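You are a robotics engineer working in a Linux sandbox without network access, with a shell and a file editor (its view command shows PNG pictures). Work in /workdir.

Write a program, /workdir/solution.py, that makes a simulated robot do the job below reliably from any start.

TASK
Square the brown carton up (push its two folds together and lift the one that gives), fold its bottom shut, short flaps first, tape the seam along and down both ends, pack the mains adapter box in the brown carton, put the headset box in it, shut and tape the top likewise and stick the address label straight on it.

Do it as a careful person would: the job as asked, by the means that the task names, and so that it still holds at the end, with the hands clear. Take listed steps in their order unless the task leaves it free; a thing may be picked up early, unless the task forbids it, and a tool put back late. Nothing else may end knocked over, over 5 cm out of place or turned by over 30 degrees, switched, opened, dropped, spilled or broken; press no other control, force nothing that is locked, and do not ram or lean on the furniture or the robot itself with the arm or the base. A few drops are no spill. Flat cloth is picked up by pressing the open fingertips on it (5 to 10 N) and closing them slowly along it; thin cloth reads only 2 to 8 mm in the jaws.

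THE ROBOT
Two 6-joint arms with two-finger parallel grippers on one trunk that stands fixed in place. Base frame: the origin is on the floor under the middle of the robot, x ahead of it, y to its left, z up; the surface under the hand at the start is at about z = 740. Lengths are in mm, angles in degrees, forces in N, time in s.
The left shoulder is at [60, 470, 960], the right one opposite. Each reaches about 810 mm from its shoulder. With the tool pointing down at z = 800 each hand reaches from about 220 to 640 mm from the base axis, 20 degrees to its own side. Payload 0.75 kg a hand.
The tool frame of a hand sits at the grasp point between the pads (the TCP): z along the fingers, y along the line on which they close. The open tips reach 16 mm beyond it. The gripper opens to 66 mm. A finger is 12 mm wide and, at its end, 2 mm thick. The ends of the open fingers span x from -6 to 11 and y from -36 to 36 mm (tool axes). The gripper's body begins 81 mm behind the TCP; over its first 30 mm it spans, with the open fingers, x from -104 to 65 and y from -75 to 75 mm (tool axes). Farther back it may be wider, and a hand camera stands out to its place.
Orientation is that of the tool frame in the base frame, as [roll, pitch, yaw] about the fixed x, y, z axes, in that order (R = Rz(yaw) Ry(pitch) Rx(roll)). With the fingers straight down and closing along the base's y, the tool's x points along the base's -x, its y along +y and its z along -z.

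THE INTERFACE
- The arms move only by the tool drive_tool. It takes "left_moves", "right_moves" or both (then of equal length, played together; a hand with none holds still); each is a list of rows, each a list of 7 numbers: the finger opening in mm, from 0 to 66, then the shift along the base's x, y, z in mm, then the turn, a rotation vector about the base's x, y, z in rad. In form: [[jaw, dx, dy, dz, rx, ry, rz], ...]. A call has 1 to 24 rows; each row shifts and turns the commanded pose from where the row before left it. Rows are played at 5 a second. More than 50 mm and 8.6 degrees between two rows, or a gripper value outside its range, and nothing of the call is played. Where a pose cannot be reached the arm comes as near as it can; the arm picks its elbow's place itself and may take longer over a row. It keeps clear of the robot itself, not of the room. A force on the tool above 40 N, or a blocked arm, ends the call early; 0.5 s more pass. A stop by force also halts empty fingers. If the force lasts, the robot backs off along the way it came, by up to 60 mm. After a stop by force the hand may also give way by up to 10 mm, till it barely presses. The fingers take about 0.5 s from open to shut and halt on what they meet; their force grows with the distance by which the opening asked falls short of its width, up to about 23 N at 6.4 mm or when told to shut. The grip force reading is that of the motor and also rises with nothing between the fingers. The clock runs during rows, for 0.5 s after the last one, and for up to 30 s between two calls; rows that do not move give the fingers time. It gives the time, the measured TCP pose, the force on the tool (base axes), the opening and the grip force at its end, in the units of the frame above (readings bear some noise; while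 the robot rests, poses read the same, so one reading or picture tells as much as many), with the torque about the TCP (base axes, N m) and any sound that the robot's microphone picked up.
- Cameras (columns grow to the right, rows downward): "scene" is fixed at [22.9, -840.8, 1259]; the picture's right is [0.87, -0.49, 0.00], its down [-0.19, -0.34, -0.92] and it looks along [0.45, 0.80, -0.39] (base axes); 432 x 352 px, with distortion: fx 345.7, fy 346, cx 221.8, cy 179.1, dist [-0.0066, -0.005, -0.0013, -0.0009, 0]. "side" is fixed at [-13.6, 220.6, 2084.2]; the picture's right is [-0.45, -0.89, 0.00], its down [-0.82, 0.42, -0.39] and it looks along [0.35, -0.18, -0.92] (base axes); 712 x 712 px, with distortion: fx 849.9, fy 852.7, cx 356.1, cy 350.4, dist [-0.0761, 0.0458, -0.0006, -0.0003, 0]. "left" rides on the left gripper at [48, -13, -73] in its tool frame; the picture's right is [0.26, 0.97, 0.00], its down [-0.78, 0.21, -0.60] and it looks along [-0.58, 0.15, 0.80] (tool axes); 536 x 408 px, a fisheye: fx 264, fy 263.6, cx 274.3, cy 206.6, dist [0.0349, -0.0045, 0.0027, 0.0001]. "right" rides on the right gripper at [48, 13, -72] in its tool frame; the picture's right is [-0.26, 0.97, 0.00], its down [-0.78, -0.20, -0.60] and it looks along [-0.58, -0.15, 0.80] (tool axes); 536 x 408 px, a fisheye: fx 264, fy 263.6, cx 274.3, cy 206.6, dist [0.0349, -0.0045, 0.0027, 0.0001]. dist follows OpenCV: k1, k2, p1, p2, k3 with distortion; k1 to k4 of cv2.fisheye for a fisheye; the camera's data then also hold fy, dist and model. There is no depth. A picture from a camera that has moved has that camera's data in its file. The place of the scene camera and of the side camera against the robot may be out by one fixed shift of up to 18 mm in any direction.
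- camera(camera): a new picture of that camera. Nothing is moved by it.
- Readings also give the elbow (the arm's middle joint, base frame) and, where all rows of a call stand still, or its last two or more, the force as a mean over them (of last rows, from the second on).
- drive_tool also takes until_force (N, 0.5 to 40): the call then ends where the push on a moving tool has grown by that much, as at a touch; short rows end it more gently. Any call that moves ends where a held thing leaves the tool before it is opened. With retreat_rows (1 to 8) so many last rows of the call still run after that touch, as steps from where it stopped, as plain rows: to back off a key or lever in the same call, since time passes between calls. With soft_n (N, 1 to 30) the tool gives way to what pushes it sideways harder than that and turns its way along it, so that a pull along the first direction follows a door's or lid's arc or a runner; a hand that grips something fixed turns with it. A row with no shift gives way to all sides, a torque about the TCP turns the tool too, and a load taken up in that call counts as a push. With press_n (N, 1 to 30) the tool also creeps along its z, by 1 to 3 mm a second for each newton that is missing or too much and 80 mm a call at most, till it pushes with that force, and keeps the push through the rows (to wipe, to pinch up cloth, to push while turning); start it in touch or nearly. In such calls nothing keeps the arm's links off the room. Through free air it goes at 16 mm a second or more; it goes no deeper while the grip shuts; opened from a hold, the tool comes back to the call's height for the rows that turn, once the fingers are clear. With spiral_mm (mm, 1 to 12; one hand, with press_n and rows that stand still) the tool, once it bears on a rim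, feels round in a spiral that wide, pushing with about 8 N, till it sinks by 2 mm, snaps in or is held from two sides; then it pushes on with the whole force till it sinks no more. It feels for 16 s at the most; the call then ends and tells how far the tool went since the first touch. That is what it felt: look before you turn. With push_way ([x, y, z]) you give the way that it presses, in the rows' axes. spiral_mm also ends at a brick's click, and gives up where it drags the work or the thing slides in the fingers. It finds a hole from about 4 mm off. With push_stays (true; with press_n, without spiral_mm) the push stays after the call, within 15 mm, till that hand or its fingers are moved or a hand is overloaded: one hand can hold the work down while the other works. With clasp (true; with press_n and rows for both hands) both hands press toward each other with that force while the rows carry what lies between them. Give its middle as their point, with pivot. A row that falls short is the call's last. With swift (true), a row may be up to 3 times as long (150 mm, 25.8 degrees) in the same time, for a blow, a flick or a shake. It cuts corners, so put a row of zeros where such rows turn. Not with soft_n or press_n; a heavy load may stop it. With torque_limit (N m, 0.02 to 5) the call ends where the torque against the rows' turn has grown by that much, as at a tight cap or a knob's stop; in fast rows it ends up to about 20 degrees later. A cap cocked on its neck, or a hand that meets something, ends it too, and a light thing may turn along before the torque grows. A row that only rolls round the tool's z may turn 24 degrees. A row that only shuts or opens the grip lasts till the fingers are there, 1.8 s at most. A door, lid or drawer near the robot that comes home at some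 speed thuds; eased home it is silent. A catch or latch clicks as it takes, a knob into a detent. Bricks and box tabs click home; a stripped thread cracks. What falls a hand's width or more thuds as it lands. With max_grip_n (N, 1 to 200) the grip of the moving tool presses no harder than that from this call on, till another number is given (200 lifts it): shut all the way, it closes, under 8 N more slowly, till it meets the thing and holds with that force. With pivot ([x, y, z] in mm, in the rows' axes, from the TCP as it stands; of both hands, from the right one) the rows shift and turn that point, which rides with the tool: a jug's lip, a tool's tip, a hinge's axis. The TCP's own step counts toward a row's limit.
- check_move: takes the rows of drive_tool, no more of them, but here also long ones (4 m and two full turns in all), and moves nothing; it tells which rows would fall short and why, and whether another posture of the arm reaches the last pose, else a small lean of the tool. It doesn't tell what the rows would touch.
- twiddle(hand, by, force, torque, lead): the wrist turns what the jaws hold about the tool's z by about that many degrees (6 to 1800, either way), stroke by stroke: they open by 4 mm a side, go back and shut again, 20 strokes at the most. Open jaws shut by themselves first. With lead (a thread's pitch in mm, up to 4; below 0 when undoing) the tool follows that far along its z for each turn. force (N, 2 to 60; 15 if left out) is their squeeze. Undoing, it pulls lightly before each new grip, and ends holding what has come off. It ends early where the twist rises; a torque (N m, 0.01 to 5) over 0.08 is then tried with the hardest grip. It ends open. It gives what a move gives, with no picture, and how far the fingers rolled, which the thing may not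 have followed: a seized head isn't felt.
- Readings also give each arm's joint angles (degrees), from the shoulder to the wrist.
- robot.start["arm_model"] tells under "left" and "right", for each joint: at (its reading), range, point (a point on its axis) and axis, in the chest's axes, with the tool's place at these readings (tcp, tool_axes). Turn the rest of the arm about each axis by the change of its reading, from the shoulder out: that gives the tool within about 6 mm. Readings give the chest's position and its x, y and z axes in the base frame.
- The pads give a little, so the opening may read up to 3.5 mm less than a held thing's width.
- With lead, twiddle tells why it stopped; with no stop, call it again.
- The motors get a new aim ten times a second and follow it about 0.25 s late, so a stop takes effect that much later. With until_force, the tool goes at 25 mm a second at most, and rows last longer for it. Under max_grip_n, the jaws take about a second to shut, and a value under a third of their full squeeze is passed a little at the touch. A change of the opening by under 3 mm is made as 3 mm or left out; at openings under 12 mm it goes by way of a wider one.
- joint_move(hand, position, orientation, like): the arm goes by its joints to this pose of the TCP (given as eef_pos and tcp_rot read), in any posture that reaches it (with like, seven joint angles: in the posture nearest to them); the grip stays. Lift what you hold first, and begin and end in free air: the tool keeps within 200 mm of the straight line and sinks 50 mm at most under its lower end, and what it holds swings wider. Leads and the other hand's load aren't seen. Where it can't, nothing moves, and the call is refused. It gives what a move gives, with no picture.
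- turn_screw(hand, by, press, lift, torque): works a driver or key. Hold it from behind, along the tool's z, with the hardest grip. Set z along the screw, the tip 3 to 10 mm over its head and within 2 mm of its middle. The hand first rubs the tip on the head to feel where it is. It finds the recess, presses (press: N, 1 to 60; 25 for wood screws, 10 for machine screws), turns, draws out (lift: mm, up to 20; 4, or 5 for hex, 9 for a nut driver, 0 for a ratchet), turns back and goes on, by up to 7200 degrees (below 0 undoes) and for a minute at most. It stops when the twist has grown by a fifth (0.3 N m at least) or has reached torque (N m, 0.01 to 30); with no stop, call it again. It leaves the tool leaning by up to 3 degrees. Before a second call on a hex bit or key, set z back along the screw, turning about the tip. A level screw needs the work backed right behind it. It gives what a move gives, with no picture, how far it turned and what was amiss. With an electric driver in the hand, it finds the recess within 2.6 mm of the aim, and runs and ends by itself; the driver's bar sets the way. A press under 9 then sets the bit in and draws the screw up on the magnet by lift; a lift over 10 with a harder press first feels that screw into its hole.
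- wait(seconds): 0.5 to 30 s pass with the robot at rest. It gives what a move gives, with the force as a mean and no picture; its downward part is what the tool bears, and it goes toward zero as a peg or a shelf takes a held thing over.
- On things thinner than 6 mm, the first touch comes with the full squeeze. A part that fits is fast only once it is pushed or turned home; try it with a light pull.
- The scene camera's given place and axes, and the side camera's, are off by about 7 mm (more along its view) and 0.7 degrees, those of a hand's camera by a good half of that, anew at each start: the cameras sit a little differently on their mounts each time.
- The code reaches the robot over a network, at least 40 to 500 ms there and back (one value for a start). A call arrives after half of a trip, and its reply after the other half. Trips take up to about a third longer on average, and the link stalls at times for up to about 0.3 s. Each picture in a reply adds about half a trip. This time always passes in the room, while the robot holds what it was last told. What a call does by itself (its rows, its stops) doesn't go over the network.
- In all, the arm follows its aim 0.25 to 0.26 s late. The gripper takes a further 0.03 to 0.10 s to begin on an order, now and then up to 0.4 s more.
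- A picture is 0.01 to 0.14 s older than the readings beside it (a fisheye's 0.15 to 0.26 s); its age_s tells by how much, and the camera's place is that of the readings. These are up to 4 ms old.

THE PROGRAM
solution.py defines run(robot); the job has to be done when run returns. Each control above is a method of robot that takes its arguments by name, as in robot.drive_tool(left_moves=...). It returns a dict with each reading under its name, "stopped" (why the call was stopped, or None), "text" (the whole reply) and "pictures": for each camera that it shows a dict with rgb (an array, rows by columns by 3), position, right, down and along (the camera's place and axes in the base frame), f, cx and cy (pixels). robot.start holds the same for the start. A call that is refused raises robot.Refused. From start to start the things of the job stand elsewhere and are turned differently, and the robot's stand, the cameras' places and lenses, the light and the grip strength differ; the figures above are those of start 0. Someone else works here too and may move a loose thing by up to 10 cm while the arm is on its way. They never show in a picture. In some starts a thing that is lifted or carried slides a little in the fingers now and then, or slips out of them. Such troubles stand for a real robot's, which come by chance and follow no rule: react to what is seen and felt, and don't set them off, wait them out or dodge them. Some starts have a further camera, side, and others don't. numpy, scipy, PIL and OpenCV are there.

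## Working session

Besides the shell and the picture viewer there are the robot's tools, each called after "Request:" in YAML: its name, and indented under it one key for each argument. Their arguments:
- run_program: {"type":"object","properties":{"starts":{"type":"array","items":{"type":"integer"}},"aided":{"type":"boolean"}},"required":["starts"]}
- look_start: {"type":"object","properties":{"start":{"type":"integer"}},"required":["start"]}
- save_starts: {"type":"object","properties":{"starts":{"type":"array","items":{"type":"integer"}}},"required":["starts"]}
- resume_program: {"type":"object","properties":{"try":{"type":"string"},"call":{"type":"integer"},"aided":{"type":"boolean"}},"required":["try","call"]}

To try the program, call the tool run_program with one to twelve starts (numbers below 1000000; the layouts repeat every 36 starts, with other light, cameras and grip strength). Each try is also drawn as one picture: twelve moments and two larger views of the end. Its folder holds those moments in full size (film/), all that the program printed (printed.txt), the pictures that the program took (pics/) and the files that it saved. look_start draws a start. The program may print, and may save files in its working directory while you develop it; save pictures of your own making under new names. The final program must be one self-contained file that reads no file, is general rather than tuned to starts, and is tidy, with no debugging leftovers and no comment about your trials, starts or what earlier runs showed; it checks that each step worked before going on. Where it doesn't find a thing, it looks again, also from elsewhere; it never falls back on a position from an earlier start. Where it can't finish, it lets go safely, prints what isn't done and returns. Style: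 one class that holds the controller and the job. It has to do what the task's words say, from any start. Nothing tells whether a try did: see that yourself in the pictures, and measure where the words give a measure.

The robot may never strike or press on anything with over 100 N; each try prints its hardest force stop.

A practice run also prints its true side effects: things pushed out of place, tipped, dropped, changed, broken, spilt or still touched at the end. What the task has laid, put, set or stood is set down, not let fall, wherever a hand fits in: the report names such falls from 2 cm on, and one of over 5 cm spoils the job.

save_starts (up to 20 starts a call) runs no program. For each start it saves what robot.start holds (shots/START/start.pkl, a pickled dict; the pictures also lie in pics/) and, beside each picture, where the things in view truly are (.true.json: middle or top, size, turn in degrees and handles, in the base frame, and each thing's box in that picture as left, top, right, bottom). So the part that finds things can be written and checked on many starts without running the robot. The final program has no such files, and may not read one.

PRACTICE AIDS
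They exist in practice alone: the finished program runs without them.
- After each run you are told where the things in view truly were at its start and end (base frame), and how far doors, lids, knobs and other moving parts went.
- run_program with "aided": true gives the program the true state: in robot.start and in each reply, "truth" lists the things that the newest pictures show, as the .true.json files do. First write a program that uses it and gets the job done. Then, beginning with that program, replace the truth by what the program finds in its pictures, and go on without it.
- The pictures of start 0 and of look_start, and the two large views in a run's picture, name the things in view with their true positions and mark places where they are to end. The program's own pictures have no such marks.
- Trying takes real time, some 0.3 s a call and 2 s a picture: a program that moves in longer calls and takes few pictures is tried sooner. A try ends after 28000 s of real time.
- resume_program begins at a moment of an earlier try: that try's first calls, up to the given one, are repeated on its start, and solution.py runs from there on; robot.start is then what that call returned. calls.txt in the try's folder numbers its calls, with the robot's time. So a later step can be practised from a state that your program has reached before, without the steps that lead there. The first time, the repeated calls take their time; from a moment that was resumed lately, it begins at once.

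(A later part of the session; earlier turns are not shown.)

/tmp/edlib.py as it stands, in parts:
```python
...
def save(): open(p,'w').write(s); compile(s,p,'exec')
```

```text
truly, at the end (base frame, mm): brown carton middle [456.0, -45.0, 792.0], turned -47.0 degrees; mains adapter box middle [439.0, -131.0, 765.0], turned 132.0 degrees; headset box middle [355.0, -53.0, 763.0], turned -46.0 degrees; address label middle [387.0, -121.0, 845.0], turned -135.0 degrees; brown carton back top flap middle [374.0, -126.0, 843.0], turned to 90.2 degrees (shut 90.0, open 0.0); brown carton right top flap middle [452.0, -153.0, 839.0], turned to 89.9 degrees (shut 90.0, open 0.0); brown carton back wall middle [347.0, -153.0, 792.0], turned to 91.2 degrees (shut 90.0, open 0.0); brown carton front top flap middle [429.0, -71.0, 843.0], turned to 90.2 degrees (shut 90.0, open 0.0); brown carton left top flap middle [351.0, -45.0, 839.0], turned to 89.9 degrees (shut 90.0, open 0.0); brown carton right wall middle [478.0, -180.0, 792.0], turned to 88.8 degrees (shut 90.0, open 0.0); brown carton back bottom flap middle [374.0, -126.0, 742.0], turned to 90.0 degrees (shut 90.0, open 0.0); brown carton left wall middle [325.0, -18.0, 792.0], turned to 88.8 degrees (shut 90.0, open 0.0); blue tape gun middle [491.0, -442.0, 769.0], turned -9.0 degrees; brown carton left bottom flap middle [351.0, -45.0, 745.0], turned to 89.7 degrees (shut 90.0, open 0.0); brown carton front bottom flap middle [429.0, -71.0, 742.0], turned to 90.0 degrees (shut 90.0, open 0.0)
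truly, parts that move: brown carton left bottom flap turns from 90 (shut) to 0 (open) degrees: 0 at the start, -0.2 to 99.9 on the way, 89.7 at the end; brown carton front bottom flap turns from 90 (shut) to 0 (open) degrees: 0 at the start, -13.6 to 90.3 on the way, 90 at the end; brown carton left wall turns from 90 (shut) to 0 (open) degrees: 2 at the start, 2 to 135 on the way, 88.8 at the end; brown carton back bottom flap turns from 90 (shut) to 0 (open) degrees: 0 at the start, 0 to 90.3 on the way, 90 at the end; brown carton back wall turns from 90 (shut) to 0 (open) degrees: 178 at the start, 45 to 178 on the way, 91.2 at the end; brown carton left top flap turns from 90 (shut) to 0 (open) degrees: 0 at the start, 0 to 100.3 on the way, 89.9 at the end; brown carton right bottom flap turns from 90 (shut) to 0 (open) degrees: -0 at the start, -0 to 105.9 on the way, 89.7 at the end; brown carton front top flap turns from 90 (shut) to 0 (open) degrees: 0 at the start, -9.8 to 90.3 on the way, 90.2 at the end
The job is done.

start 237: the program ran to its end; ended at 827 s after 423 calls; force stops 0; side effects: none; picture: runs/104_start237/film.png
truly, at the start (base frame, mm): brown carton middle [332.0, -115.0, 742.0], turned -52.0 degrees; mains adapter box middle [267.0, 100.0, 758.0], turned 13.0 degrees; brown carton inside top [297.0, -142.0, 818.0], turned -52.0 degrees; headset box middle [315.0, 214.0, 756.0], turned 143.0 degrees; address label middle [446.0, 229.0, 815.0], turned -109.0 degrees; brown carton back wall middle [425.0, -232.0, 751.0], turned to 178.0 degrees (shut 90.0, open 0.0); brown carton right wall middle [447.0, -260.0, 744.0], turned to 2.0 degrees (shut 90.0, open 0.0); label feeder middle [471.0, 220.0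, 777.0], turned -109.0 degrees; brown carton back top flap middle [495.0, -177.0, 751.0], turned to 0.0 degrees (shut 90.0, open 0.0); brown carton back bottom flap middle [355.0, -287.0, 751.0], turned to 0.0 degrees (shut 90.0, open 0.0); brown carton right bottom flap middle [380.0, -312.0, 744.0], turned to -0.0 degrees (shut 90.0, open 0.0); brown carton front top flap middle [401.0, -59.0, 742.0], turned to 0.0 degrees (shut 90.0, open 0.0); brown carton front bottom flap middle [262.0, -170.0, 742.0], turned to 0.0 degrees (shut 90.0, open 0.0); brown carton left wall middle [310.0, -87.0, 748.0], turned to 2.0 degrees (shut 90.0, open 0.0); brown carton left top flap middle [377.0, -34.0, 748.0], turned to 0.0 degrees (shut 90.0, open 0.0); brown carton left bottom flap middle [243.0, -140.0, 748.0], turned to 0.0 degrees (shut 90.0, open 0.0)
truly, at the end (base frame, mm): brown carton middle [423.0, -39.0, 792.0], turned -43.0 degrees; mains adapter box middle [401.0, -124.0, 765.0], turned 137.0 degrees; brown carton inside top [371.0, -95.0, 748.0], turned -43.0 degrees; headset box middle [320.0, -52.0, 763.0], turned 140.0 degrees; address label middle [355.0, -115.0, 845.0], turned -132.0 degrees; brown carton back top flap middle [342.0, -121.0, 843.0], turned to 90.2 degrees (shut 90.0, open 0.0); brown carton right top flap middle [424.0, -143.0, 839.0], turned to 89.9 degrees (shut 90.0, open 0.0); brown carton back wall middle [316.0, -149.0, 792.0], turned to 88.4 degrees (shut 90.0, open 0.0); brown carton front top flap middle [397.0, -67.0, 843.0], turned to 90.2 degrees (shut 90.0, open 0.0); brown carton right wall middle [452.0, -170.0, 792.0], turned to 91.6 degrees (shut 90.0, open 0.0); brown carton left top flap middle [314.0, -45.0,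 839.0], turned to 89.9 degrees (shut 90.0, open 0.0); label feeder middle [471.0, 220.0, 777.0], turned -109.0 degrees; brown carton back bottom flap middle [342.0, -121.0, 742.0], turned to 90.0 degrees (shut 90.0, open 0.0); brown carton left wall middle [287.0, -18.0, 792.0], turned to 91.6 degrees (shut 90.0, open 0.0); brown carton front bottom flap middle [397.0, -67.0, 742.0], turned to 90.0 degrees (shut 90.0, open 0.0); brown carton left bottom flap middle [314.0, -45.0, 745.0], turned to 89.7 degrees (shut 90.0, open 0.0)
truly, parts that move: brown carton back wall turns from 90 (shut) to 0 (open) degrees: 178 at the start, 45 to 178 on the way, 88.4 at the end; brown carton right wall turns from 90 (shut) to 0 (open) degrees: 2 at the start, 2 to 135 on the way, 91.6 at the end; brown carton back top flap turns from 90 (shut) to 0 (open) degrees: 0 at the start, -26.5 to 90.3 on the way, 90.2 at the end; brown carton back bottom flap turns from 90 (shut) to 0 (open) degrees: 0 at the start, -1.1 to 90.3 on the way, 90 at the end; brown carton right bottom flap turns from 90 (shut) to 0 (open) degrees: -0 at the start, -0.4 to 107.2 on the way, 89.7 at the end; brown carton front top flap turns from 90 (shut) to 0 (open) degrees: 0 at the start, -10.5 to 90.4 on the way, 90.2 at the end; brown carton front bottom flap turns from 90 (shut) to 0 (open) degrees: 0 at the start, -12.4 to 90.3 on the way, 90 at the end; brown carton left wall turns from 90 (shut) to 0 (open) degrees: 2 at the start, 2 to 135 on the way, 91.6 at the end
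The job is done.

start 240: the program ran to its end; ended at 816 s after 406 calls; force stops 0; side effects: none; picture: runs/104_start240/film.png
truly, at the start (base frame, mm): brown carton middle [366.0, -50.0, 742.0], turned -90.0 degrees; mains adapter box middle [244.0, 263.0, 758.0], turned -97.0 degrees; brown carton inside top [321.0, -50.0, 818.0], turned -90.0 degrees; headset box middle [380.0, 165.0, 756.0], turned -121.0 degrees; address label middle [481.0, 205.0, 815.0], turned -90.0 degrees; brown carton left wall middle [366.0, -15.0, 748.0], turned to 2.0 degrees (shut 90.0, open 0.0); brown carton front bottom flap middle [277.0, -50.0, 742.0], turned to 0.0 degrees (shut 90.0, open 0.0); brown carton left bottom flap middle [281.0, -15.0, 748.0], turned to 0.0 degrees (shut 90.0, open 0.0); brown carton back wall middle [366.0, -200.0, 751.0], turned to 178.0 degrees (shut 90.0, open 0.0); brown carton back bottom flap middle [277.0, -200.0, 751.0], turned to 0.0 degrees (shut 90.0, open 0.0); brown carton front top flap middle [455.0, -50.0, 742.0], turned to 0.0 degrees (shut 90.0, open 0.0); brown carton left top flap middle [451.0, -15.0, 748.0], turned to 0.0 degrees (shut 90.0, open 0.0); brown carton back top flap middle [455.0, -200.0, 751.0], turned to 0.0 degrees (shut 90.0, open 0.0); label feeder middle [507.0, 205.0, 777.0], turned -90.0 degrees; blue tape gun middle [400.0, -461.0, 769.0], turned 10.0 degrees; leaflet middle [755.0, -125.0, 873.0], turned -90.0 degrees
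truly, at the end (base frame, mm): brown carton middle [422.0, -43.0, 792.0], turned -41.0 degrees; mains adapter box middle [404.0, -133.0, 765.0], turned 139.0 degrees; headset box middle [324.0, -62.0, 763.0], turned -41.0 degrees; address label middle [354.0, -124.0, 845.0], turned -131.0 degrees; brown carton back top flap middle [341.0, -126.0, 843.0], turned to 90.2 degrees (shut 90.0, open 0.0); brown carton right top flap middle [425.0, -147.0, 839.0], turned to 89.9 degrees (shut 90.0, open 0.0); brown carton back wall middle [316.0, -155.0, 792.0], turned to 88.0 degrees (shut 90.0, open 0.0); brown carton front top flap middle [396.0, -72.0, 843.0], turned to 90.2 degrees (shut 90.0, open 0.0); brown carton left top flap middle [313.0, -52.0, 839.0], turned to 89.9 degrees (shut 90.0, open 0.0); brown carton right wall middle [453.0, -173.0, 792.0], turned to 92.0 degrees (shut 90.0, open 0.0); blue tape gun middle [402.0, -461.0, 769.0], turned 13.0 degrees; label feeder middle [507.0, 205.0, 777.0], turned -90.0 degrees; brown carton back bottom flap middle [341.0, -126.0, 742.0], turned to 90.0 degrees (shut 90.0, open 0.0); brown carton left wall middle [285.0, -25.0, 792.0], turned to 92.0 degrees (shut 90.0, open 0.0); brown carton left bottom flap middle [313.0, -52.0, 745.0], turned to 89.7 degrees (shut 90.0, open 0.0); brown carton front bottom flap middle [396.0, -72.0, 742.0], turned to 90.0 degrees (shut 90.0, open 0.0)
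truly, parts that move: brown carton left wall turns from 90 (shut) to 0 (open) degrees: 2 at the start, 2 to 135 on the way, 92 at the end; brown carton front bottom flap turns from 90 (shut) to 0 (open) degrees: 0 at the start, -12.6 to 90.3 on the way, 90 at the end; brown carton left bottom flap turns from 90 (shut) to 0 (open) degrees: 0 at the start, -0.4 to 101 on the way, 89.7 at the end; brown carton back wall turns from 90 (shut) to 0 (open) degrees: 178 at the start, 45 to 178 on the way, 88 at the end; brown carton back bottom flap turns from 90 (shut) to 0 (open) degrees: 0 at the start, 0 to 90.3 on the way, 90 at the end; brown carton front top flap turns from 90 (shut) to 0 (open) degrees: 0 at the start, -10.4 to 90.3 on the way, 90.2 at the end; brown carton left top flap turns from 90 (shut) to 0 (open) degrees: 0 at the start, 0 to 103.7 on the way, 89.9 at the end; brown carton back top flap turns from 90 (shut) to 0 (open) degrees: 0 at the start, -22.4 to 90.3 on the way, 90.2 at the end
The job is done.

start 242: the program ran to its end; ended at 1074 s after 468 calls; force stops 0; side effects: none; picture: runs/104_start242/film.png
truly, at the start (base frame, mm): brown carton middle [436.0, -56.0, 742.0], turned -97.0 degrees; mains adapter box middle [345.0, 187.0, 758.0], turned 34.0 degrees; brown carton inside top [392.0, -51.0, 818.0], turned -97.0 degrees; headset box middle [481.0, 133.0, 756.0], turned 69.0 degrees; address label middle [615.0, 171.0, 815.0], turned -81.0 degrees; brown carton front bottom flap middle [348.0, -46.0, 742.0], turned to 0.0 degrees (shut 90.0, open 0.0); brown carton left bottom flap middle [356.0, -12.0, 748.0], turned to 0.0 degrees (shut 90.0, open 0.0); brown carton back bottom flap middle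 [330.0, -195.0, 751.0], turned to 0.0 degrees (shut 90.0, open 0.0); brown carton left wall middle [440.0, -22.0, 748.0], turned to 2.0 degrees (shut 90.0, open 0.0); brown carton back wall middle [418.0, -205.0, 751.0], turned to 178.0 degrees (shut 90.0, open 0.0); brown carton left top flap middle [524.0, -32.0, 748.0], turned to 0.0 degrees (shut 90.0, open 0.0); brown carton front top flap middle [524.0, -67.0, 742.0], turned to 0.0 degrees (shut 90.0, open 0.0); label feeder middle [640.0, 175.0, 777.0], turned -81.0 degrees; brown carton back top flap middle [506.0, -216.0, 751.0], turned to 0.0 degrees (shut 90.0, open 0.0); blue tape gun middle [541.0, -402.0, 769.0], turned 29.0 degrees
truly, at the end (base frame, mm): brown carton middle [460.0, -41.0, 792.0], turned -39.0 degrees; mains adapter box middle [448.0, -123.0, 765.0], turned -38.0 degrees; brown carton inside top [412.0, -101.0, 748.0], turned -39.0 degrees; headset box middle [362.0, -59.0, 763.0], turned 142.0 degrees; address label middle [397.0, -125.0, 845.0], turned -129.0 degrees; brown carton back top flap middle [384.0, -128.0, 843.0], turned to 90.2 degrees (shut 90.0, open 0.0); brown carton back wall middle [360.0, -158.0, 792.0], turned to 88.6 degrees (shut 90.0, open 0.0); brown carton right top flap middle [468.0, -145.0, 839.0], turned to 89.9 degrees (shut 90.0, open 0.0); brown carton left top flap middle [352.0, -54.0, 839.0], turned to 89.9 degrees (shut 90.0, open 0.0); brown carton front top flap middle [436.0, -71.0, 843.0], turned to 90.2 degrees (shut 90.0, open 0.0); brown carton right wall middle [497.0, -170.0, 792.0], turned to 91.4 degrees (shut 90.0, open 0.0); brown carton back bottom flap middle [384.0, -128.0, 742.0], turned to 90.0 degrees (shut 90.0, open 0.0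); brown carton left wall middle [323.0, -29.0, 792.0], turned to 91.4 degrees (shut 90.0, open 0.0); blue tape gun middle [539.0, -405.0, 769.0], turned 29.0 degrees; brown carton left bottom flap middle [352.0, -54.0, 745.0], turned to 89.7 degrees (shut 90.0, open 0.0); brown carton front bottom flap middle [436.0, -71.0, 742.0], turned to 90.0 degrees (shut 90.0, open 0.0)
truly, parts that move: brown carton front bottom flap turns from 90 (shut) to 0 (open) degrees: 0 at the start, -14.2 to 90.3 on the way, 90 at the end; brown carton left bottom flap turns from 90 (shut) to 0 (open) degrees: 0 at the start, -0.5 to 102.8 on the way, 89.7 at the end; brown carton back bottom flap turns from 90 (shut) to 0 (open) degrees: 0 at the start, 0 to 90.3 on the way, 90 at the end; brown carton left wall turns from 90 (shut) to 0 (open) degrees: 2 at the start, 2 to 135 on the way, 91.4 at the end; brown carton back wall turns from 90 (shut) to 0 (open) degrees: 178 at the start, 45 to 178 on the way, 88.6 at the end; brown carton left top flap turns from 90 (shut) to 0 (open) degrees: 0 at the start, 0 to 105.9 on the way, 89.9 at the end; brown carton front top flap turns from 90 (shut) to 0 (open) degrees: 0 at the start, -10.1 to 90.3 on the way, 90.2 at the end; brown carton back top flap turns from 90 (shut) to 0 (open) degrees: 0 at the start, -23.1 to 90.3 on the way, 90.2 at the end
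Could not shut and tape the bottom: the roller does not meet the carton.
The job is done.

start 243: the program ran to its end; ended at 812 s after 400 calls; force stops 0; side effects: none; picture: runs/104_start243/film.png
truly, at the start (base frame, mm): brown carton middle [396.0, -15.0, 742.0], turned -82.0 degrees; mains adapter box middle [246.0, 330.0, 758.0], turned -160.0 degrees; brown carton inside top [352.0, -21.0, 818.0], turned -82.0 degrees; headset box middle [283.0, 209.0, 756.0], turned 56.0 degrees; address label middle [483.0, 275.0, 815.0], turned -71.0 degrees; label feeder middle [508.0, 283.0, 777.0], turned -71.0 degrees; brown carton left bottom flap middle [307.0, 9.0, 748.0], turned to 0.0 degrees (shut 90.0, open 0.0); brown carton front bottom flap middle [308.0, -27.0, 742.0], turned to 0.0 degrees (shut 90.0, open 0.0); brown carton left wall middle [392.0, 20.0, 748.0], turned to 2.0 degrees (shut 90.0, open 0.0); brown carton back bottom flap middle [328.0, -175.0, 751.0], turned to 0.0 degrees (shut 90.0, open 0.0); brown carton back wall middle [416.0, -164.0, 751.0], turned to 178.0 degrees (shut 90.0, open 0.0); brown carton left top flap middle [476.0, 31.0, 748.0], turned to 0.0 degrees (shut 90.0, open 0.0); brown carton front top flap middle [484.0, -3.0, 742.0], turned to 0.0 degrees (shut 90.0, open 0.0); brown carton back top flap middle [504.0, -152.0, 751.0], turned to 0.0 degrees (shut 90.0, open 0.0); leaflet middle [709.0, -46.0, 873.0], turned -108.0 degrees
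truly, at the end (base frame, mm): brown carton middle [432.0, -38.0, 792.0], turned -42.0 degrees; mains adapter box middle [413.0, -122.0, 765.0], turned -43.0 degrees; brown carton inside top [381.0, -95.0, 748.0], turned -42.0 degrees; headset box middle [334.0, -51.0, 763.0], turned 140.0 degrees; address label middle [360.0, -118.0, 845.0], turned -132.0 degrees; brown carton back top flap middle [352.0, -121.0, 843.0], turned to 90.2 degrees (shut 90.0, open 0.0); brown carton right top flap middle [435.0, -142.0, 839.0], turned to 89.9 degrees (shut 90.0, open 0.0); brown carton back wall middle [326.0, -149.0, 792.0], turned to 88.1 degrees (shut 90.0, open 0.0); brown carton front top flap middle [407.0, -67.0, 843.0], turned to 90.2 degrees (shut 90.0, open 0.0); brown carton left top flap middle [323.0, -46.0, 839.0], turned to 89.9 degrees (shut 90.0, open 0.0); brown carton right wall middle [463.0, -168.0, 792.0], turned to 91.9 degrees (shut 90.0, open 0.0); label feeder middle [508.0, 283.0, 777.0], turned -71.0 degrees; brown carton back bottom flap middle [352.0, -121.0, 742.0], turned to 90.0 degrees (shut 90.0, open 0.0); blue tape gun middle [503.0, -415.0, 769.0], turned 15.0 degrees; brown carton left wall middle [296.0, -19.0, 792.0], turned to 91.9 degrees (shut 90.0, open 0.0); brown carton left bottom flap middle [323.0, -46.0, 745.0], turned to 89.7 degrees (shut 90.0, open 0.0)
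truly, parts that move: brown carton left bottom flap turns from 90 (shut) to 0 (open) degrees: 0 at the start, 0 to 101.3 on the way, 89.7 at the end; brown carton front bottom flap turns from 90 (shut) to 0 (open) degrees: 0 at the start, -14.4 to 90.3 on the way, 90 at the end; brown carton left wall turns from 90 (shut) to 0 (open) degrees: 2 at the start, 2 to 134.4 on the way, 91.9 at the end; brown carton back bottom flap turns from 90 (shut) to 0 (open) degrees: 0 at the start, -0.1 to 90.3 on the way, 90 at the end; brown carton back wall turns from 90 (shut) to 0 (open) degrees: 178 at the start, 45.6 to 178 on the way, 88.1 at the end; brown carton left top flap turns from 90 (shut) to 0 (open) degrees: 0 at the start, 0 to 109.8 on the way, 89.9 at the end; brown carton front top flap turns from 90 (shut) to 0 (open) degrees: 0 at the start, -11 to 90.3 on the way, 90.2 at the end; brown carton back top flap turns from 90 (shut) to 0 (open) degrees: 0 at the start, -15 to 90.3 on the way, 90.2 at the end
The job is done.

start 244: the program ran to its end; ended at 877 s after 411 calls; force stops 0; side effects: none; picture: runs/104_start244/film.png
truly, at the start (base frame, mm): brown carton middle [421.0, -200.0, 742.0], turned -86.0 degrees; mains adapter box middle [409.0, -12.0, 758.0], turned 81.0 degrees; brown carton inside top [377.0, -204.0, 818.0], turned -86.0 degrees; headset box middle [397.0, 155.0, 756.0], turned -116.0 degrees; address label middle [633.0, 111.0, 815.0], turned -111.0 degrees; brown carton back bottom flap middle [343.0, -356.0, 751.0], turned to 0.0 degrees (shut 90.0, open 0.0); brown carton back wall middle [432.0, -350.0, 751.0], turned to 178.0 degrees (shut 90.0, open 0.0); brown carton front bottom flap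 middle [333.0, -207.0, 742.0], turned to 0.0 degrees (shut 90.0, open 0.0); brown carton left bottom flap middle [334.0, -171.0, 748.0], turned to 0.0 degrees (shut 90.0, open 0.0); brown carton left wall middle [419.0, -165.0, 748.0], turned to 2.0 degrees (shut 90.0, open 0.0); brown carton right bottom flap middle [350.0, -391.0, 744.0], turned to -0.0 degrees (shut 90.0, open 0.0); brown carton right wall middle [434.0, -385.0, 744.0], turned to 2.0 degrees (shut 90.0, open 0.0); brown carton back top flap middle [520.0, -344.0, 751.0], turned to 0.0 degrees (shut 90.0, open 0.0); brown carton front top flap middle [510.0, -194.0, 742.0], turned to 0.0 degrees (shut 90.0, open 0.0); brown carton left top flap middle [504.0, -159.0, 748.0], turned to 0.0 degrees (shut 90.0, open 0.0); brown carton right top flap middle [519.0, -379.0, 744.0], turned to -0.0 degrees (shut 90.0, open 0.0)
truly, at the end (base frame, mm): brown carton middle [455.0, -33.0, 792.0], turned -43.0 degrees; mains adapter box middle [438.0, -120.0, 765.0], turned 134.0 degrees; brown carton inside top [403.0, -90.0, 748.0], turned -43.0 degrees; headset box middle [357.0, -44.0, 763.0], turned -40.0 degrees; address label middle [381.0, -111.0, 845.0], turned -134.0 degrees; brown carton back top flap middle [373.0, -114.0, 843.0], turned to 90.2 degrees (shut 90.0, open 0.0); brown carton back wall middle [347.0, -142.0, 792.0], turned to 88.0 degrees (shut 90.0, open 0.0); brown carton right top flap middle [456.0, -137.0, 839.0], turned to 89.9 degrees (shut 90.0, open 0.0); brown carton left top flap middle [346.0, -39.0, 839.0], turned to 89.9 degrees (shut 90.0, open 0.0); brown carton front top flap middle [429.0, -61.0, 843.0], turned to 90.2 degrees (shut 90.0, open 0.0); brown carton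 right wall middle [483.0, -164.0, 792.0], turned to 92.0 degrees (shut 90.0, open 0.0); brown carton back bottom flap middle [373.0, -114.0, 742.0], turned to 90.0 degrees (shut 90.0, open 0.0); brown carton left wall middle [319.0, -12.0, 792.0], turned to 92.0 degrees (shut 90.0, open 0.0); brown carton left bottom flap middle [346.0, -39.0, 745.0], turned to 89.7 degrees (shut 90.0, open 0.0); brown carton front bottom flap middle [429.0, -61.0, 742.0], turned to 90.0 degrees (shut 90.0, open 0.0)
truly, parts that move: brown carton back bottom flap turns from 90 (shut) to 0 (open) degrees: 0 at the start, 0 to 90.3 on the way, 90 at the end; brown carton back wall turns from 90 (shut) to 0 (open) degrees: 178 at the start, 45 to 178 on the way, 88 at the end; brown carton front bottom flap turns from 90 (shut) to 0 (open) degrees: 0 at the start, -12.9 to 90.3 on the way, 90 at the end; brown carton left bottom flap turns from 90 (shut) to 0 (open) degrees: 0 at the start, 0 to 102.6 on the way, 89.7 at the end; brown carton left wall turns from 90 (shut) to 0 (open) degrees: 2 at the start, 2 to 135 on the way, 92 at the end; brown carton right bottom flap turns from 90 (shut) to 0 (open) degrees: -0 at the start, -0 to 104.1 on the way, 89.7 at the end; brown carton right wall turns from 90 (shut) to 0 (open) degrees: 2 at the start, 2 to 135 on the way, 92 at the end; brown carton back top flap turns from 90 (shut) to 0 (open) degrees: 0 at the start, -21.6 to 90.3 on the way, 90.2 at the end
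The job is done.

start 245: the program ran to its end; ended at 829 s after 415 calls; force stops 0; side effects: none; picture: runs/104_start245/film.png
truly, at the start (base frame, mm): brown carton middle [404.0, -92.0, 742.0], turned -70.0 degrees; mains adapter box middle [327.0, 132.0, 758.0], turned 145.0 degrees; brown carton inside top [362.0, -107.0, 818.0], turned -70.0 degrees; headset box middle [354.0, 252.0, 756.0], turned -149.0 degrees; address label middle [592.0, 122.0, 815.0], turned -85.0 degrees; brown carton front bottom flap middle [321.0, -123.0, 742.0], turned to 0.0 degrees (shut 90.0, open 0.0); brown carton back wall middle [456.0, -233.0, 751.0], turned to 178.0 degrees (shut 90.0, open 0.0); brown carton left wall middle [392.0, -59.0, 748.0], turned to 2.0 degrees (shut 90.0, open 0.0); brown carton left bottom flap middle [312.0, -88.0, 748.0], turned to 0.0 degrees (shut 90.0, open 0.0); brown carton back bottom flap middle [372.0, -263.0, 751.0], turned to 0.0 degrees (shut 90.0, open 0.0); brown carton front top flap middle [488.0, -61.0, 742.0], turned to 0.0 degrees (shut 90.0, open 0.0); brown carton left top flap middle [472.0, -30.0, 748.0], turned to 0.0 degrees (shut 90.0, open 0.0); brown carton back top flap middle [539.0, -202.0, 751.0], turned to 0.0 degrees (shut 90.0, open 0.0); blue tape gun middle [482.0, -499.0, 769.0], turned 18.0 degrees; label feeder middle [618.0, 124.0, 777.0], turned -85.0 degrees
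truly, at the end (base frame, mm): brown carton middle [424.0, -43.0, 792.0], turned -39.0 degrees; mains adapter box middle [409.0, -129.0, 765.0], turned 140.0 degrees; brown carton inside top [375.0, -102.0, 748.0], turned -39.0 degrees; headset box middle [321.0, -65.0, 763.0], turned 143.0 degrees; address label middle [357.0, -124.0, 845.0], turned -130.0 degrees; brown carton back top flap middle [348.0, -130.0, 843.0], turned to 90.2 degrees (shut 90.0, open 0.0); brown carton right top flap middle [431.0, -147.0, 839.0], turned to 89.9 degrees (shut 90.0, open 0.0); brown carton back wall middle [323.0, -159.0, 792.0], turned to 88.6 degrees (shut 90.0, open 0.0); brown carton front top flap middle [400.0, -72.0, 843.0], turned to 90.2 degrees (shut 90.0, open 0.0); brown carton left top flap middle [316.0, -55.0, 839.0], turned to 89.9 degrees (shut 90.0, open 0.0); brown carton right wall middle [460.0, -172.0, 792.0], turned to 91.4 degrees (shut 90.0, open 0.0); brown carton back bottom flap middle [348.0, -130.0, 742.0], turned to 90.0 degrees (shut 90.0, open 0.0); brown carton left wall middle [287.0, -30.0, 792.0], turned to 91.4 degrees (shut 90.0, open 0.0); brown carton left bottom flap middle [316.0, -55.0, 745.0], turned to 89.7 degrees (shut 90.0, open 0.0); brown carton front bottom flap middle [400.0, -72.0, 742.0], turned to 90.0 degrees (shut 90.0, open 0.0); blue tape gun middle [485.0, -501.0, 769.0], turned 18.0 degrees
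truly, parts that move: brown carton front bottom flap turns from 90 (shut) to 0 (open) degrees: 0 at the start, -9 to 90.3 on the way, 90 at the end; brown carton back wall turns from 90 (shut) to 0 (open) degrees: 178 at the start, 46.8 to 178 on the way, 88.6 at the end; brown carton left wall turns from 90 (shut) to 0 (open) degrees: 2 at the start, 2 to 133.2 on the way, 91.4 at the end; brown carton left bottom flap turns from 90 (shut) to 0 (open) degrees: 0 at the start, -0.1 to 105.3 on the way, 89.7 at the end; brown carton back bottom flap turns from 90 (shut) to 0 (open) degrees: 0 at the start, -0.1 to 90.3 on the way, 90 at the end; brown carton front top flap turns from 90 (shut) to 0 (open) degrees: 0 at the start, -10 to 90.3 on the way, 90.2 at the end; brown carton left top flap turns from 90 (shut) to 0 (open) degrees: 0 at the start, 0 to 109.3 on the way, 89.9 at the end; brown carton back top flap turns from 90 (shut) to 0 (open) degrees: 0 at the start, -19.3 to 90.3 on the way, 90.2 at the end
The job is done.
```

```bash
cd /workdir && ls runs/104_start242/pics | wc -l && ls runs/104_start242/pics | grep png | tr '\n' ' ' && awk '{print}' runs/104_start242/calls.txt | grep -n camera | awk '{printf "%s:%s ", $1,$2}' | cut -c1-2500
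```

```text
176
000_left.png 000_right.png 000_scene.png 000_side.png 004_left.png 005_right.png 009_left.png 010_right.png 014_left.png 015_right.png 019_left.png 020_right.png 024_left.png 025_right.png 029_left.png 030_right.png 035_left.png 050_left.png 051_right.png 055_left.png 056_right.png 075_left.png 076_right.png 091_left.png 092_right.png 096_left.png 097_right.png 107_left.png 108_right.png 111_left.png 112_right.png 121_left.png 122_right.png 125_left.png 144_left.png 151_left.png 160_right.png 163_right.png 168_right.png 181_right.png 220_right.png 224_left.png 225_right.png 233_left.png 241_right.png 245_right.png 249_right.png 262_right.png 294_right.png 298_left.png 300_right.png 303_left.png 304_right.png 311_left.png 312_right.png 326_left.png 327_right.png 330_left.png 331_right.png 338_left.png 339_right.png 343_left.png 347_left.png 361_left.png 364_left.png 365_right.png 369_left.png 373_left.png 385_left.png 388_left.png 389_right.png 392_left.png 394_right.png 401_left.png 402_right.png 405_left.png 422_left.png 428_left.png 437_right.png 440_right.png 444_right.png 457_right.png 487_right.png 492_left.png 493_right.png 498_left.png 521_left.png 522_right.png 4:4:4.2 5:5:4.8 8:8:9.8 9:9:10.3 12:12:14.8 13:13:15.3 16:16:20.2 17:17:20.7 20:20:25.4 21:21:25.9 24:24:32.6 25:25:33.1 29:29:53.1 40:40:75.5 41:41:76.1 44:44:83.2 45:45:83.7 59:59:116.0 60:60:116.5 71:71:149.2 72:72:149.7 75:75:156.3 76:76:156.8 84:84:176.0 85:85:176.5 88:88:181.8 89:89:182.3 96:96:200.2 97:97:200.7 100:100:204.4 116:116:243.3 122:122:258.3 130:130:273.6 133:133:277.4 137:137:288.0 149:149:315.7 183:183:405.8 187:187:415.4 188:188:415.9 195:195:428.2 203:203:442.3 206:206:446.2 210:210:456.8 222:222:484.6 251:251:572.2 255:255:583.9 256:256:584.4 259:259:588.1 260:260:588.6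 267:267:603.3 268:268:603.8 281:281:641.8 282:282:642.3 285:285:646.9 286:286:647.4 292:292:660.8 293:293:661.3 297:297:667.9 301:301:677.0 314:314:707.8 317:317:712.5 318:318:713.0 322:322:719.7 325:325:724.8 337:337:751.0 340:340:755.8 341:341:756.3 344:344:761.5 345:345:762.0 352:352:782.7 353:353:783.4 356:356:786.7 372:372:825.9 378:378:841.0 386:386:855.5 389:389:859.7 393:393:870.1 405:405:897.0 434:434:984.6 438:438:996.4 439:439:996.9 444:444:1011.8 466:466:1070.4 467:467:1070.9 
```

```bash
cd /workdir && cat > /tmp/v1.py <<'E'
from PIL import Image, ImageDraw
import glob,sys
run=sys.argv[1]
# per start: bottom-tape inspection pair is found by position; last pair = label view
tiles=[]
for d in sorted(glob.glob('runs/%s_start*'%run)):
    ps=sorted(glob.glob(d+'/pics/*.png'))
    row=[ps[-5],ps[-4],ps[-2]]
    for p in row:
        im=Image.open(p).convert('RGB').crop((70,20,470,340)).resize((300,240)); ImageDraw.Draw(im).text((3,3),d[-3:]+' '+p.split('/')[-1],fill=(255,255,0)); tiles.append(im)
o=Image.new('RGB',(300*6,240*((len(tiles)+5)//6)))
for i,t in enumerate(tiles): o.paste(t,((i%6)*300,(i//6)*240))
o.save('/tmp/v.png')
E
python3 /tmp/v1.py 104; python3 - <<'E'
from PIL import Image, ImageDraw
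fs=['181_right','220_right','224_left','225_right','241_right','262_right','298_left','300_right']
o=Image.new('RGB',(450*4,342*2))
for i,f in enumerate(fs):
    im=Image.open('/workdir/runs/104_start242/pics/%s.png'%f).convert('RGB').resize((450,342)); ImageDraw.Draw(im).text((3,3),f,fill=(255,255,0)); o.paste(im,((i%4)*450,(i//4)*342))
o.save('/tmp/w.png')
E
```

```text
(no output)
```

View /tmp/v.png

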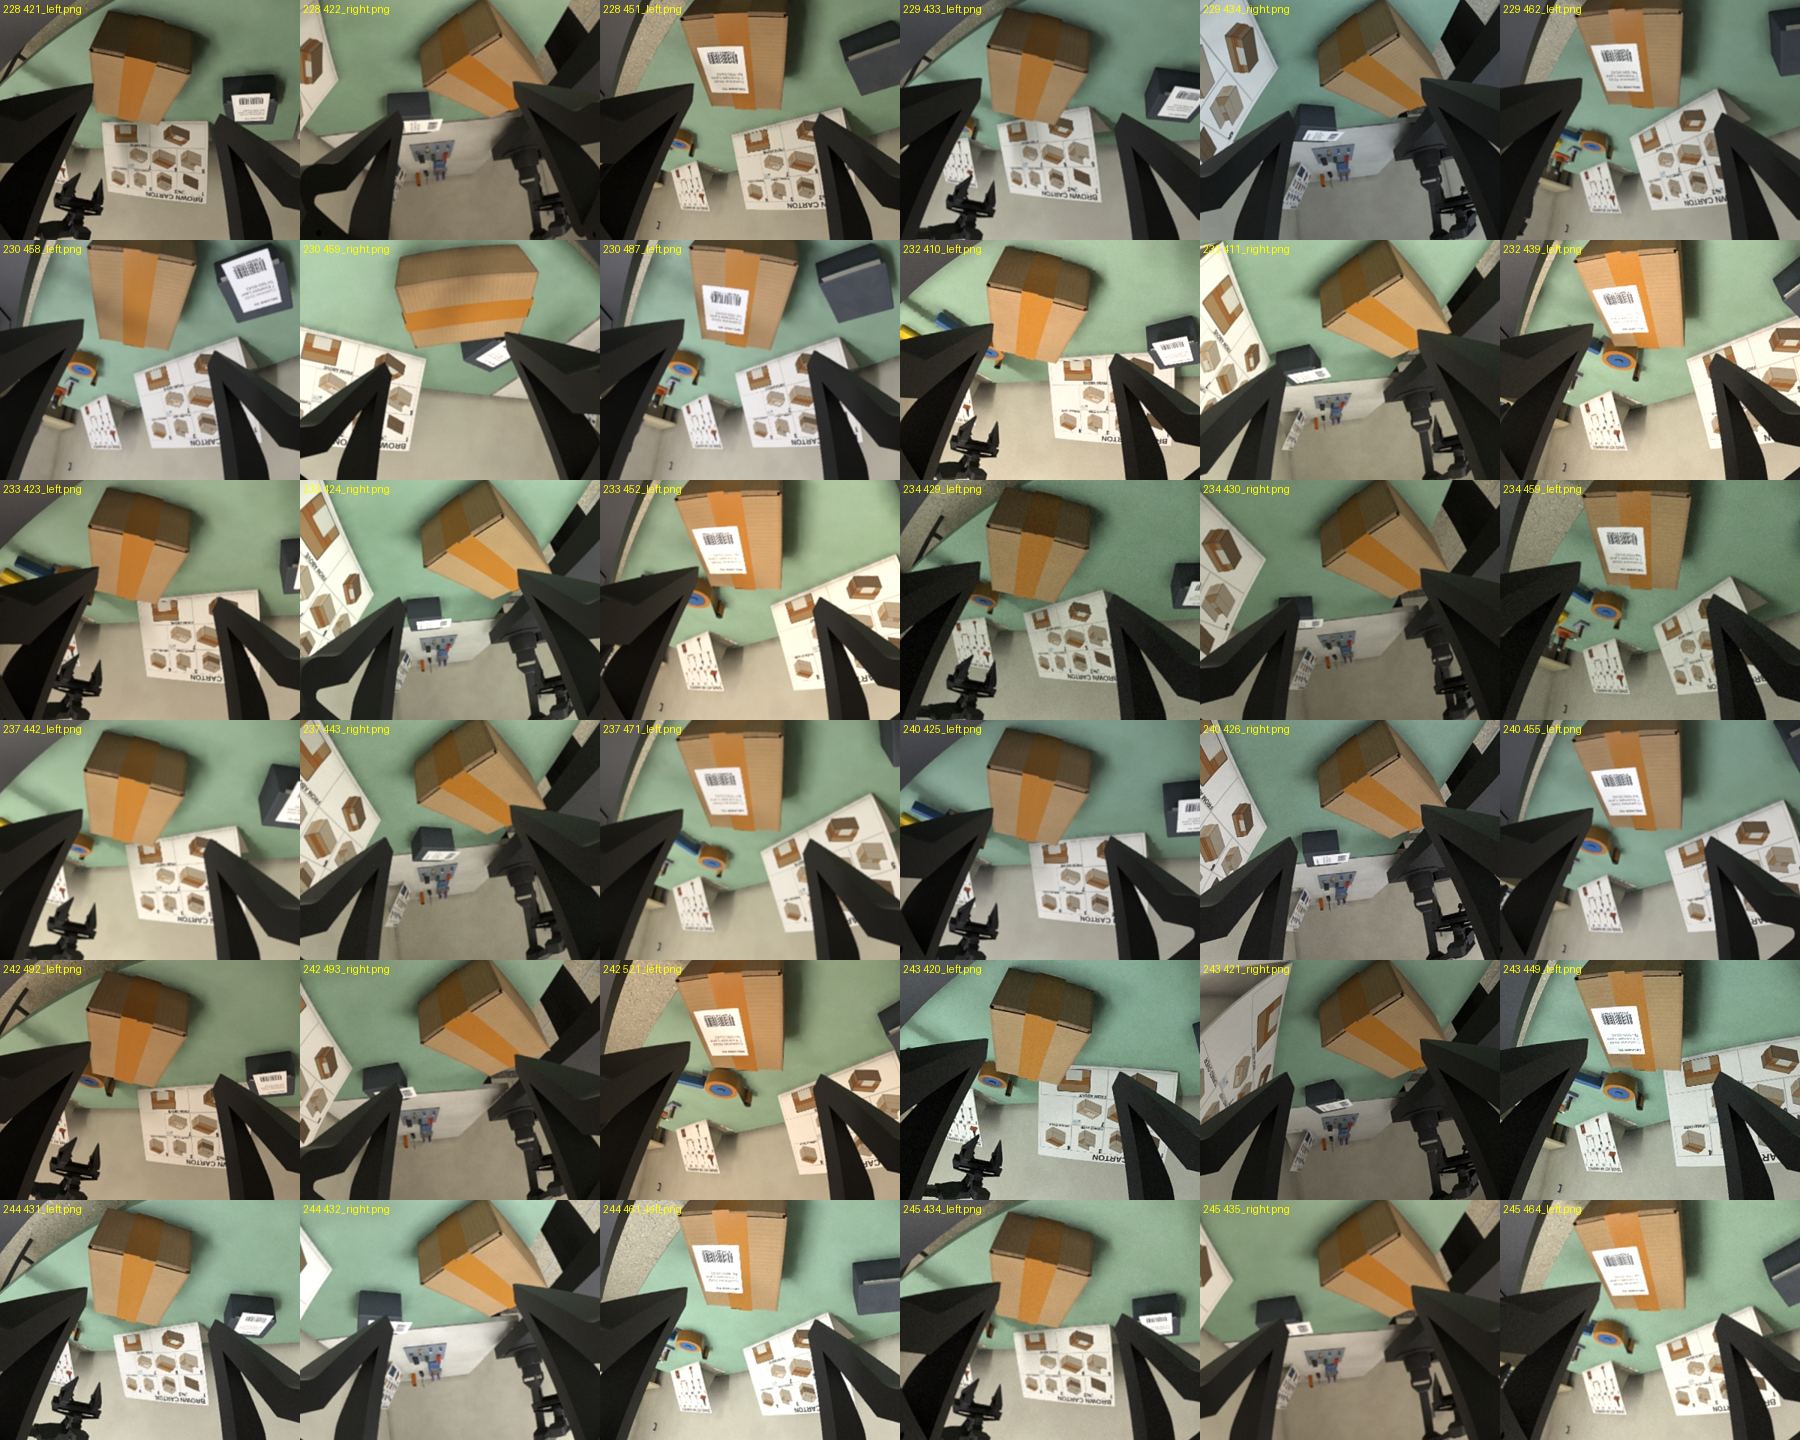

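View /tmp/w.png

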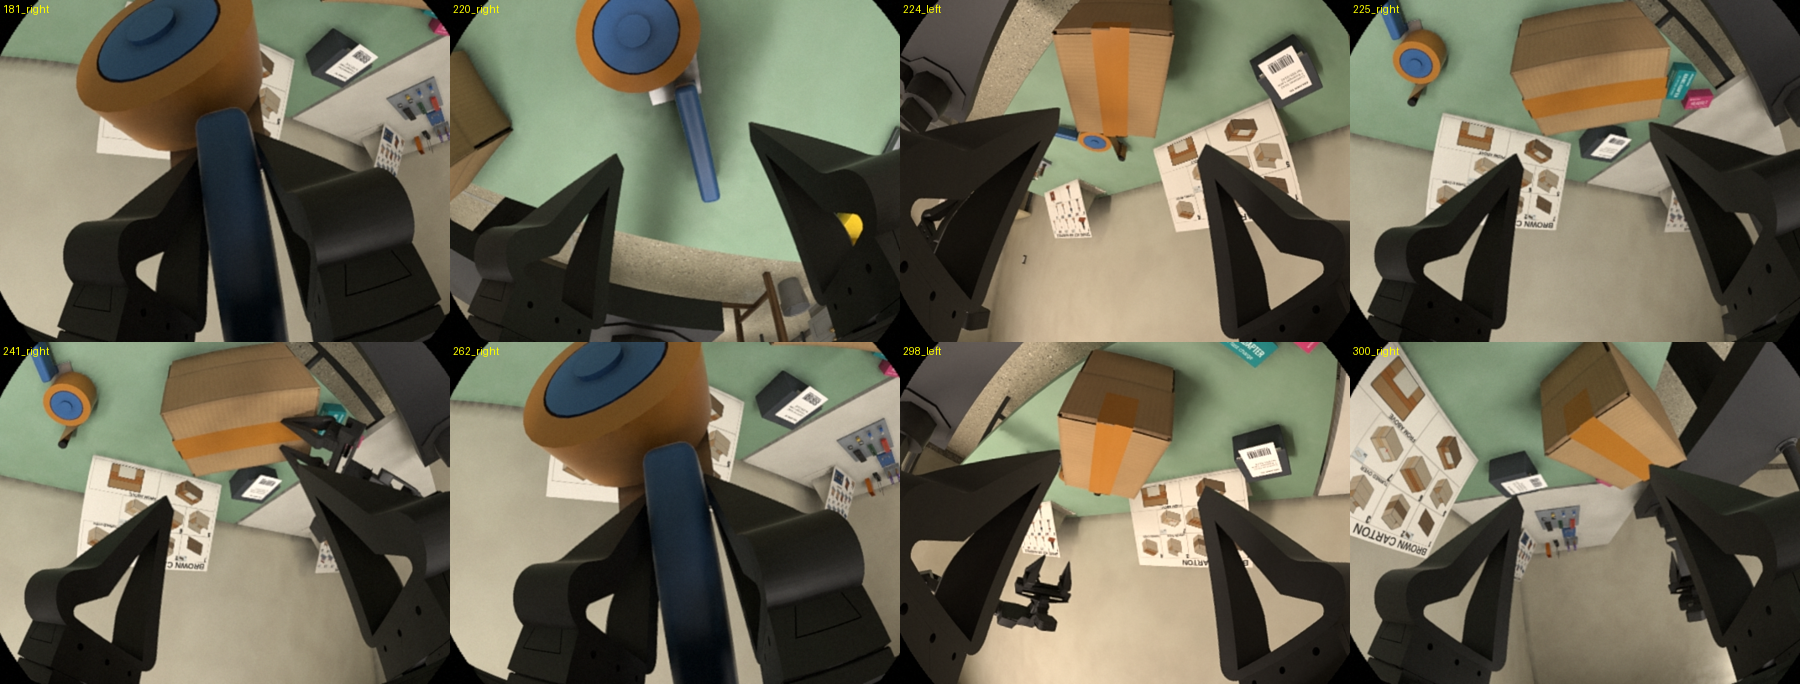

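```bash
cd /workdir && cmp solution.py src/main_104.py
```

```text
(no output)
```

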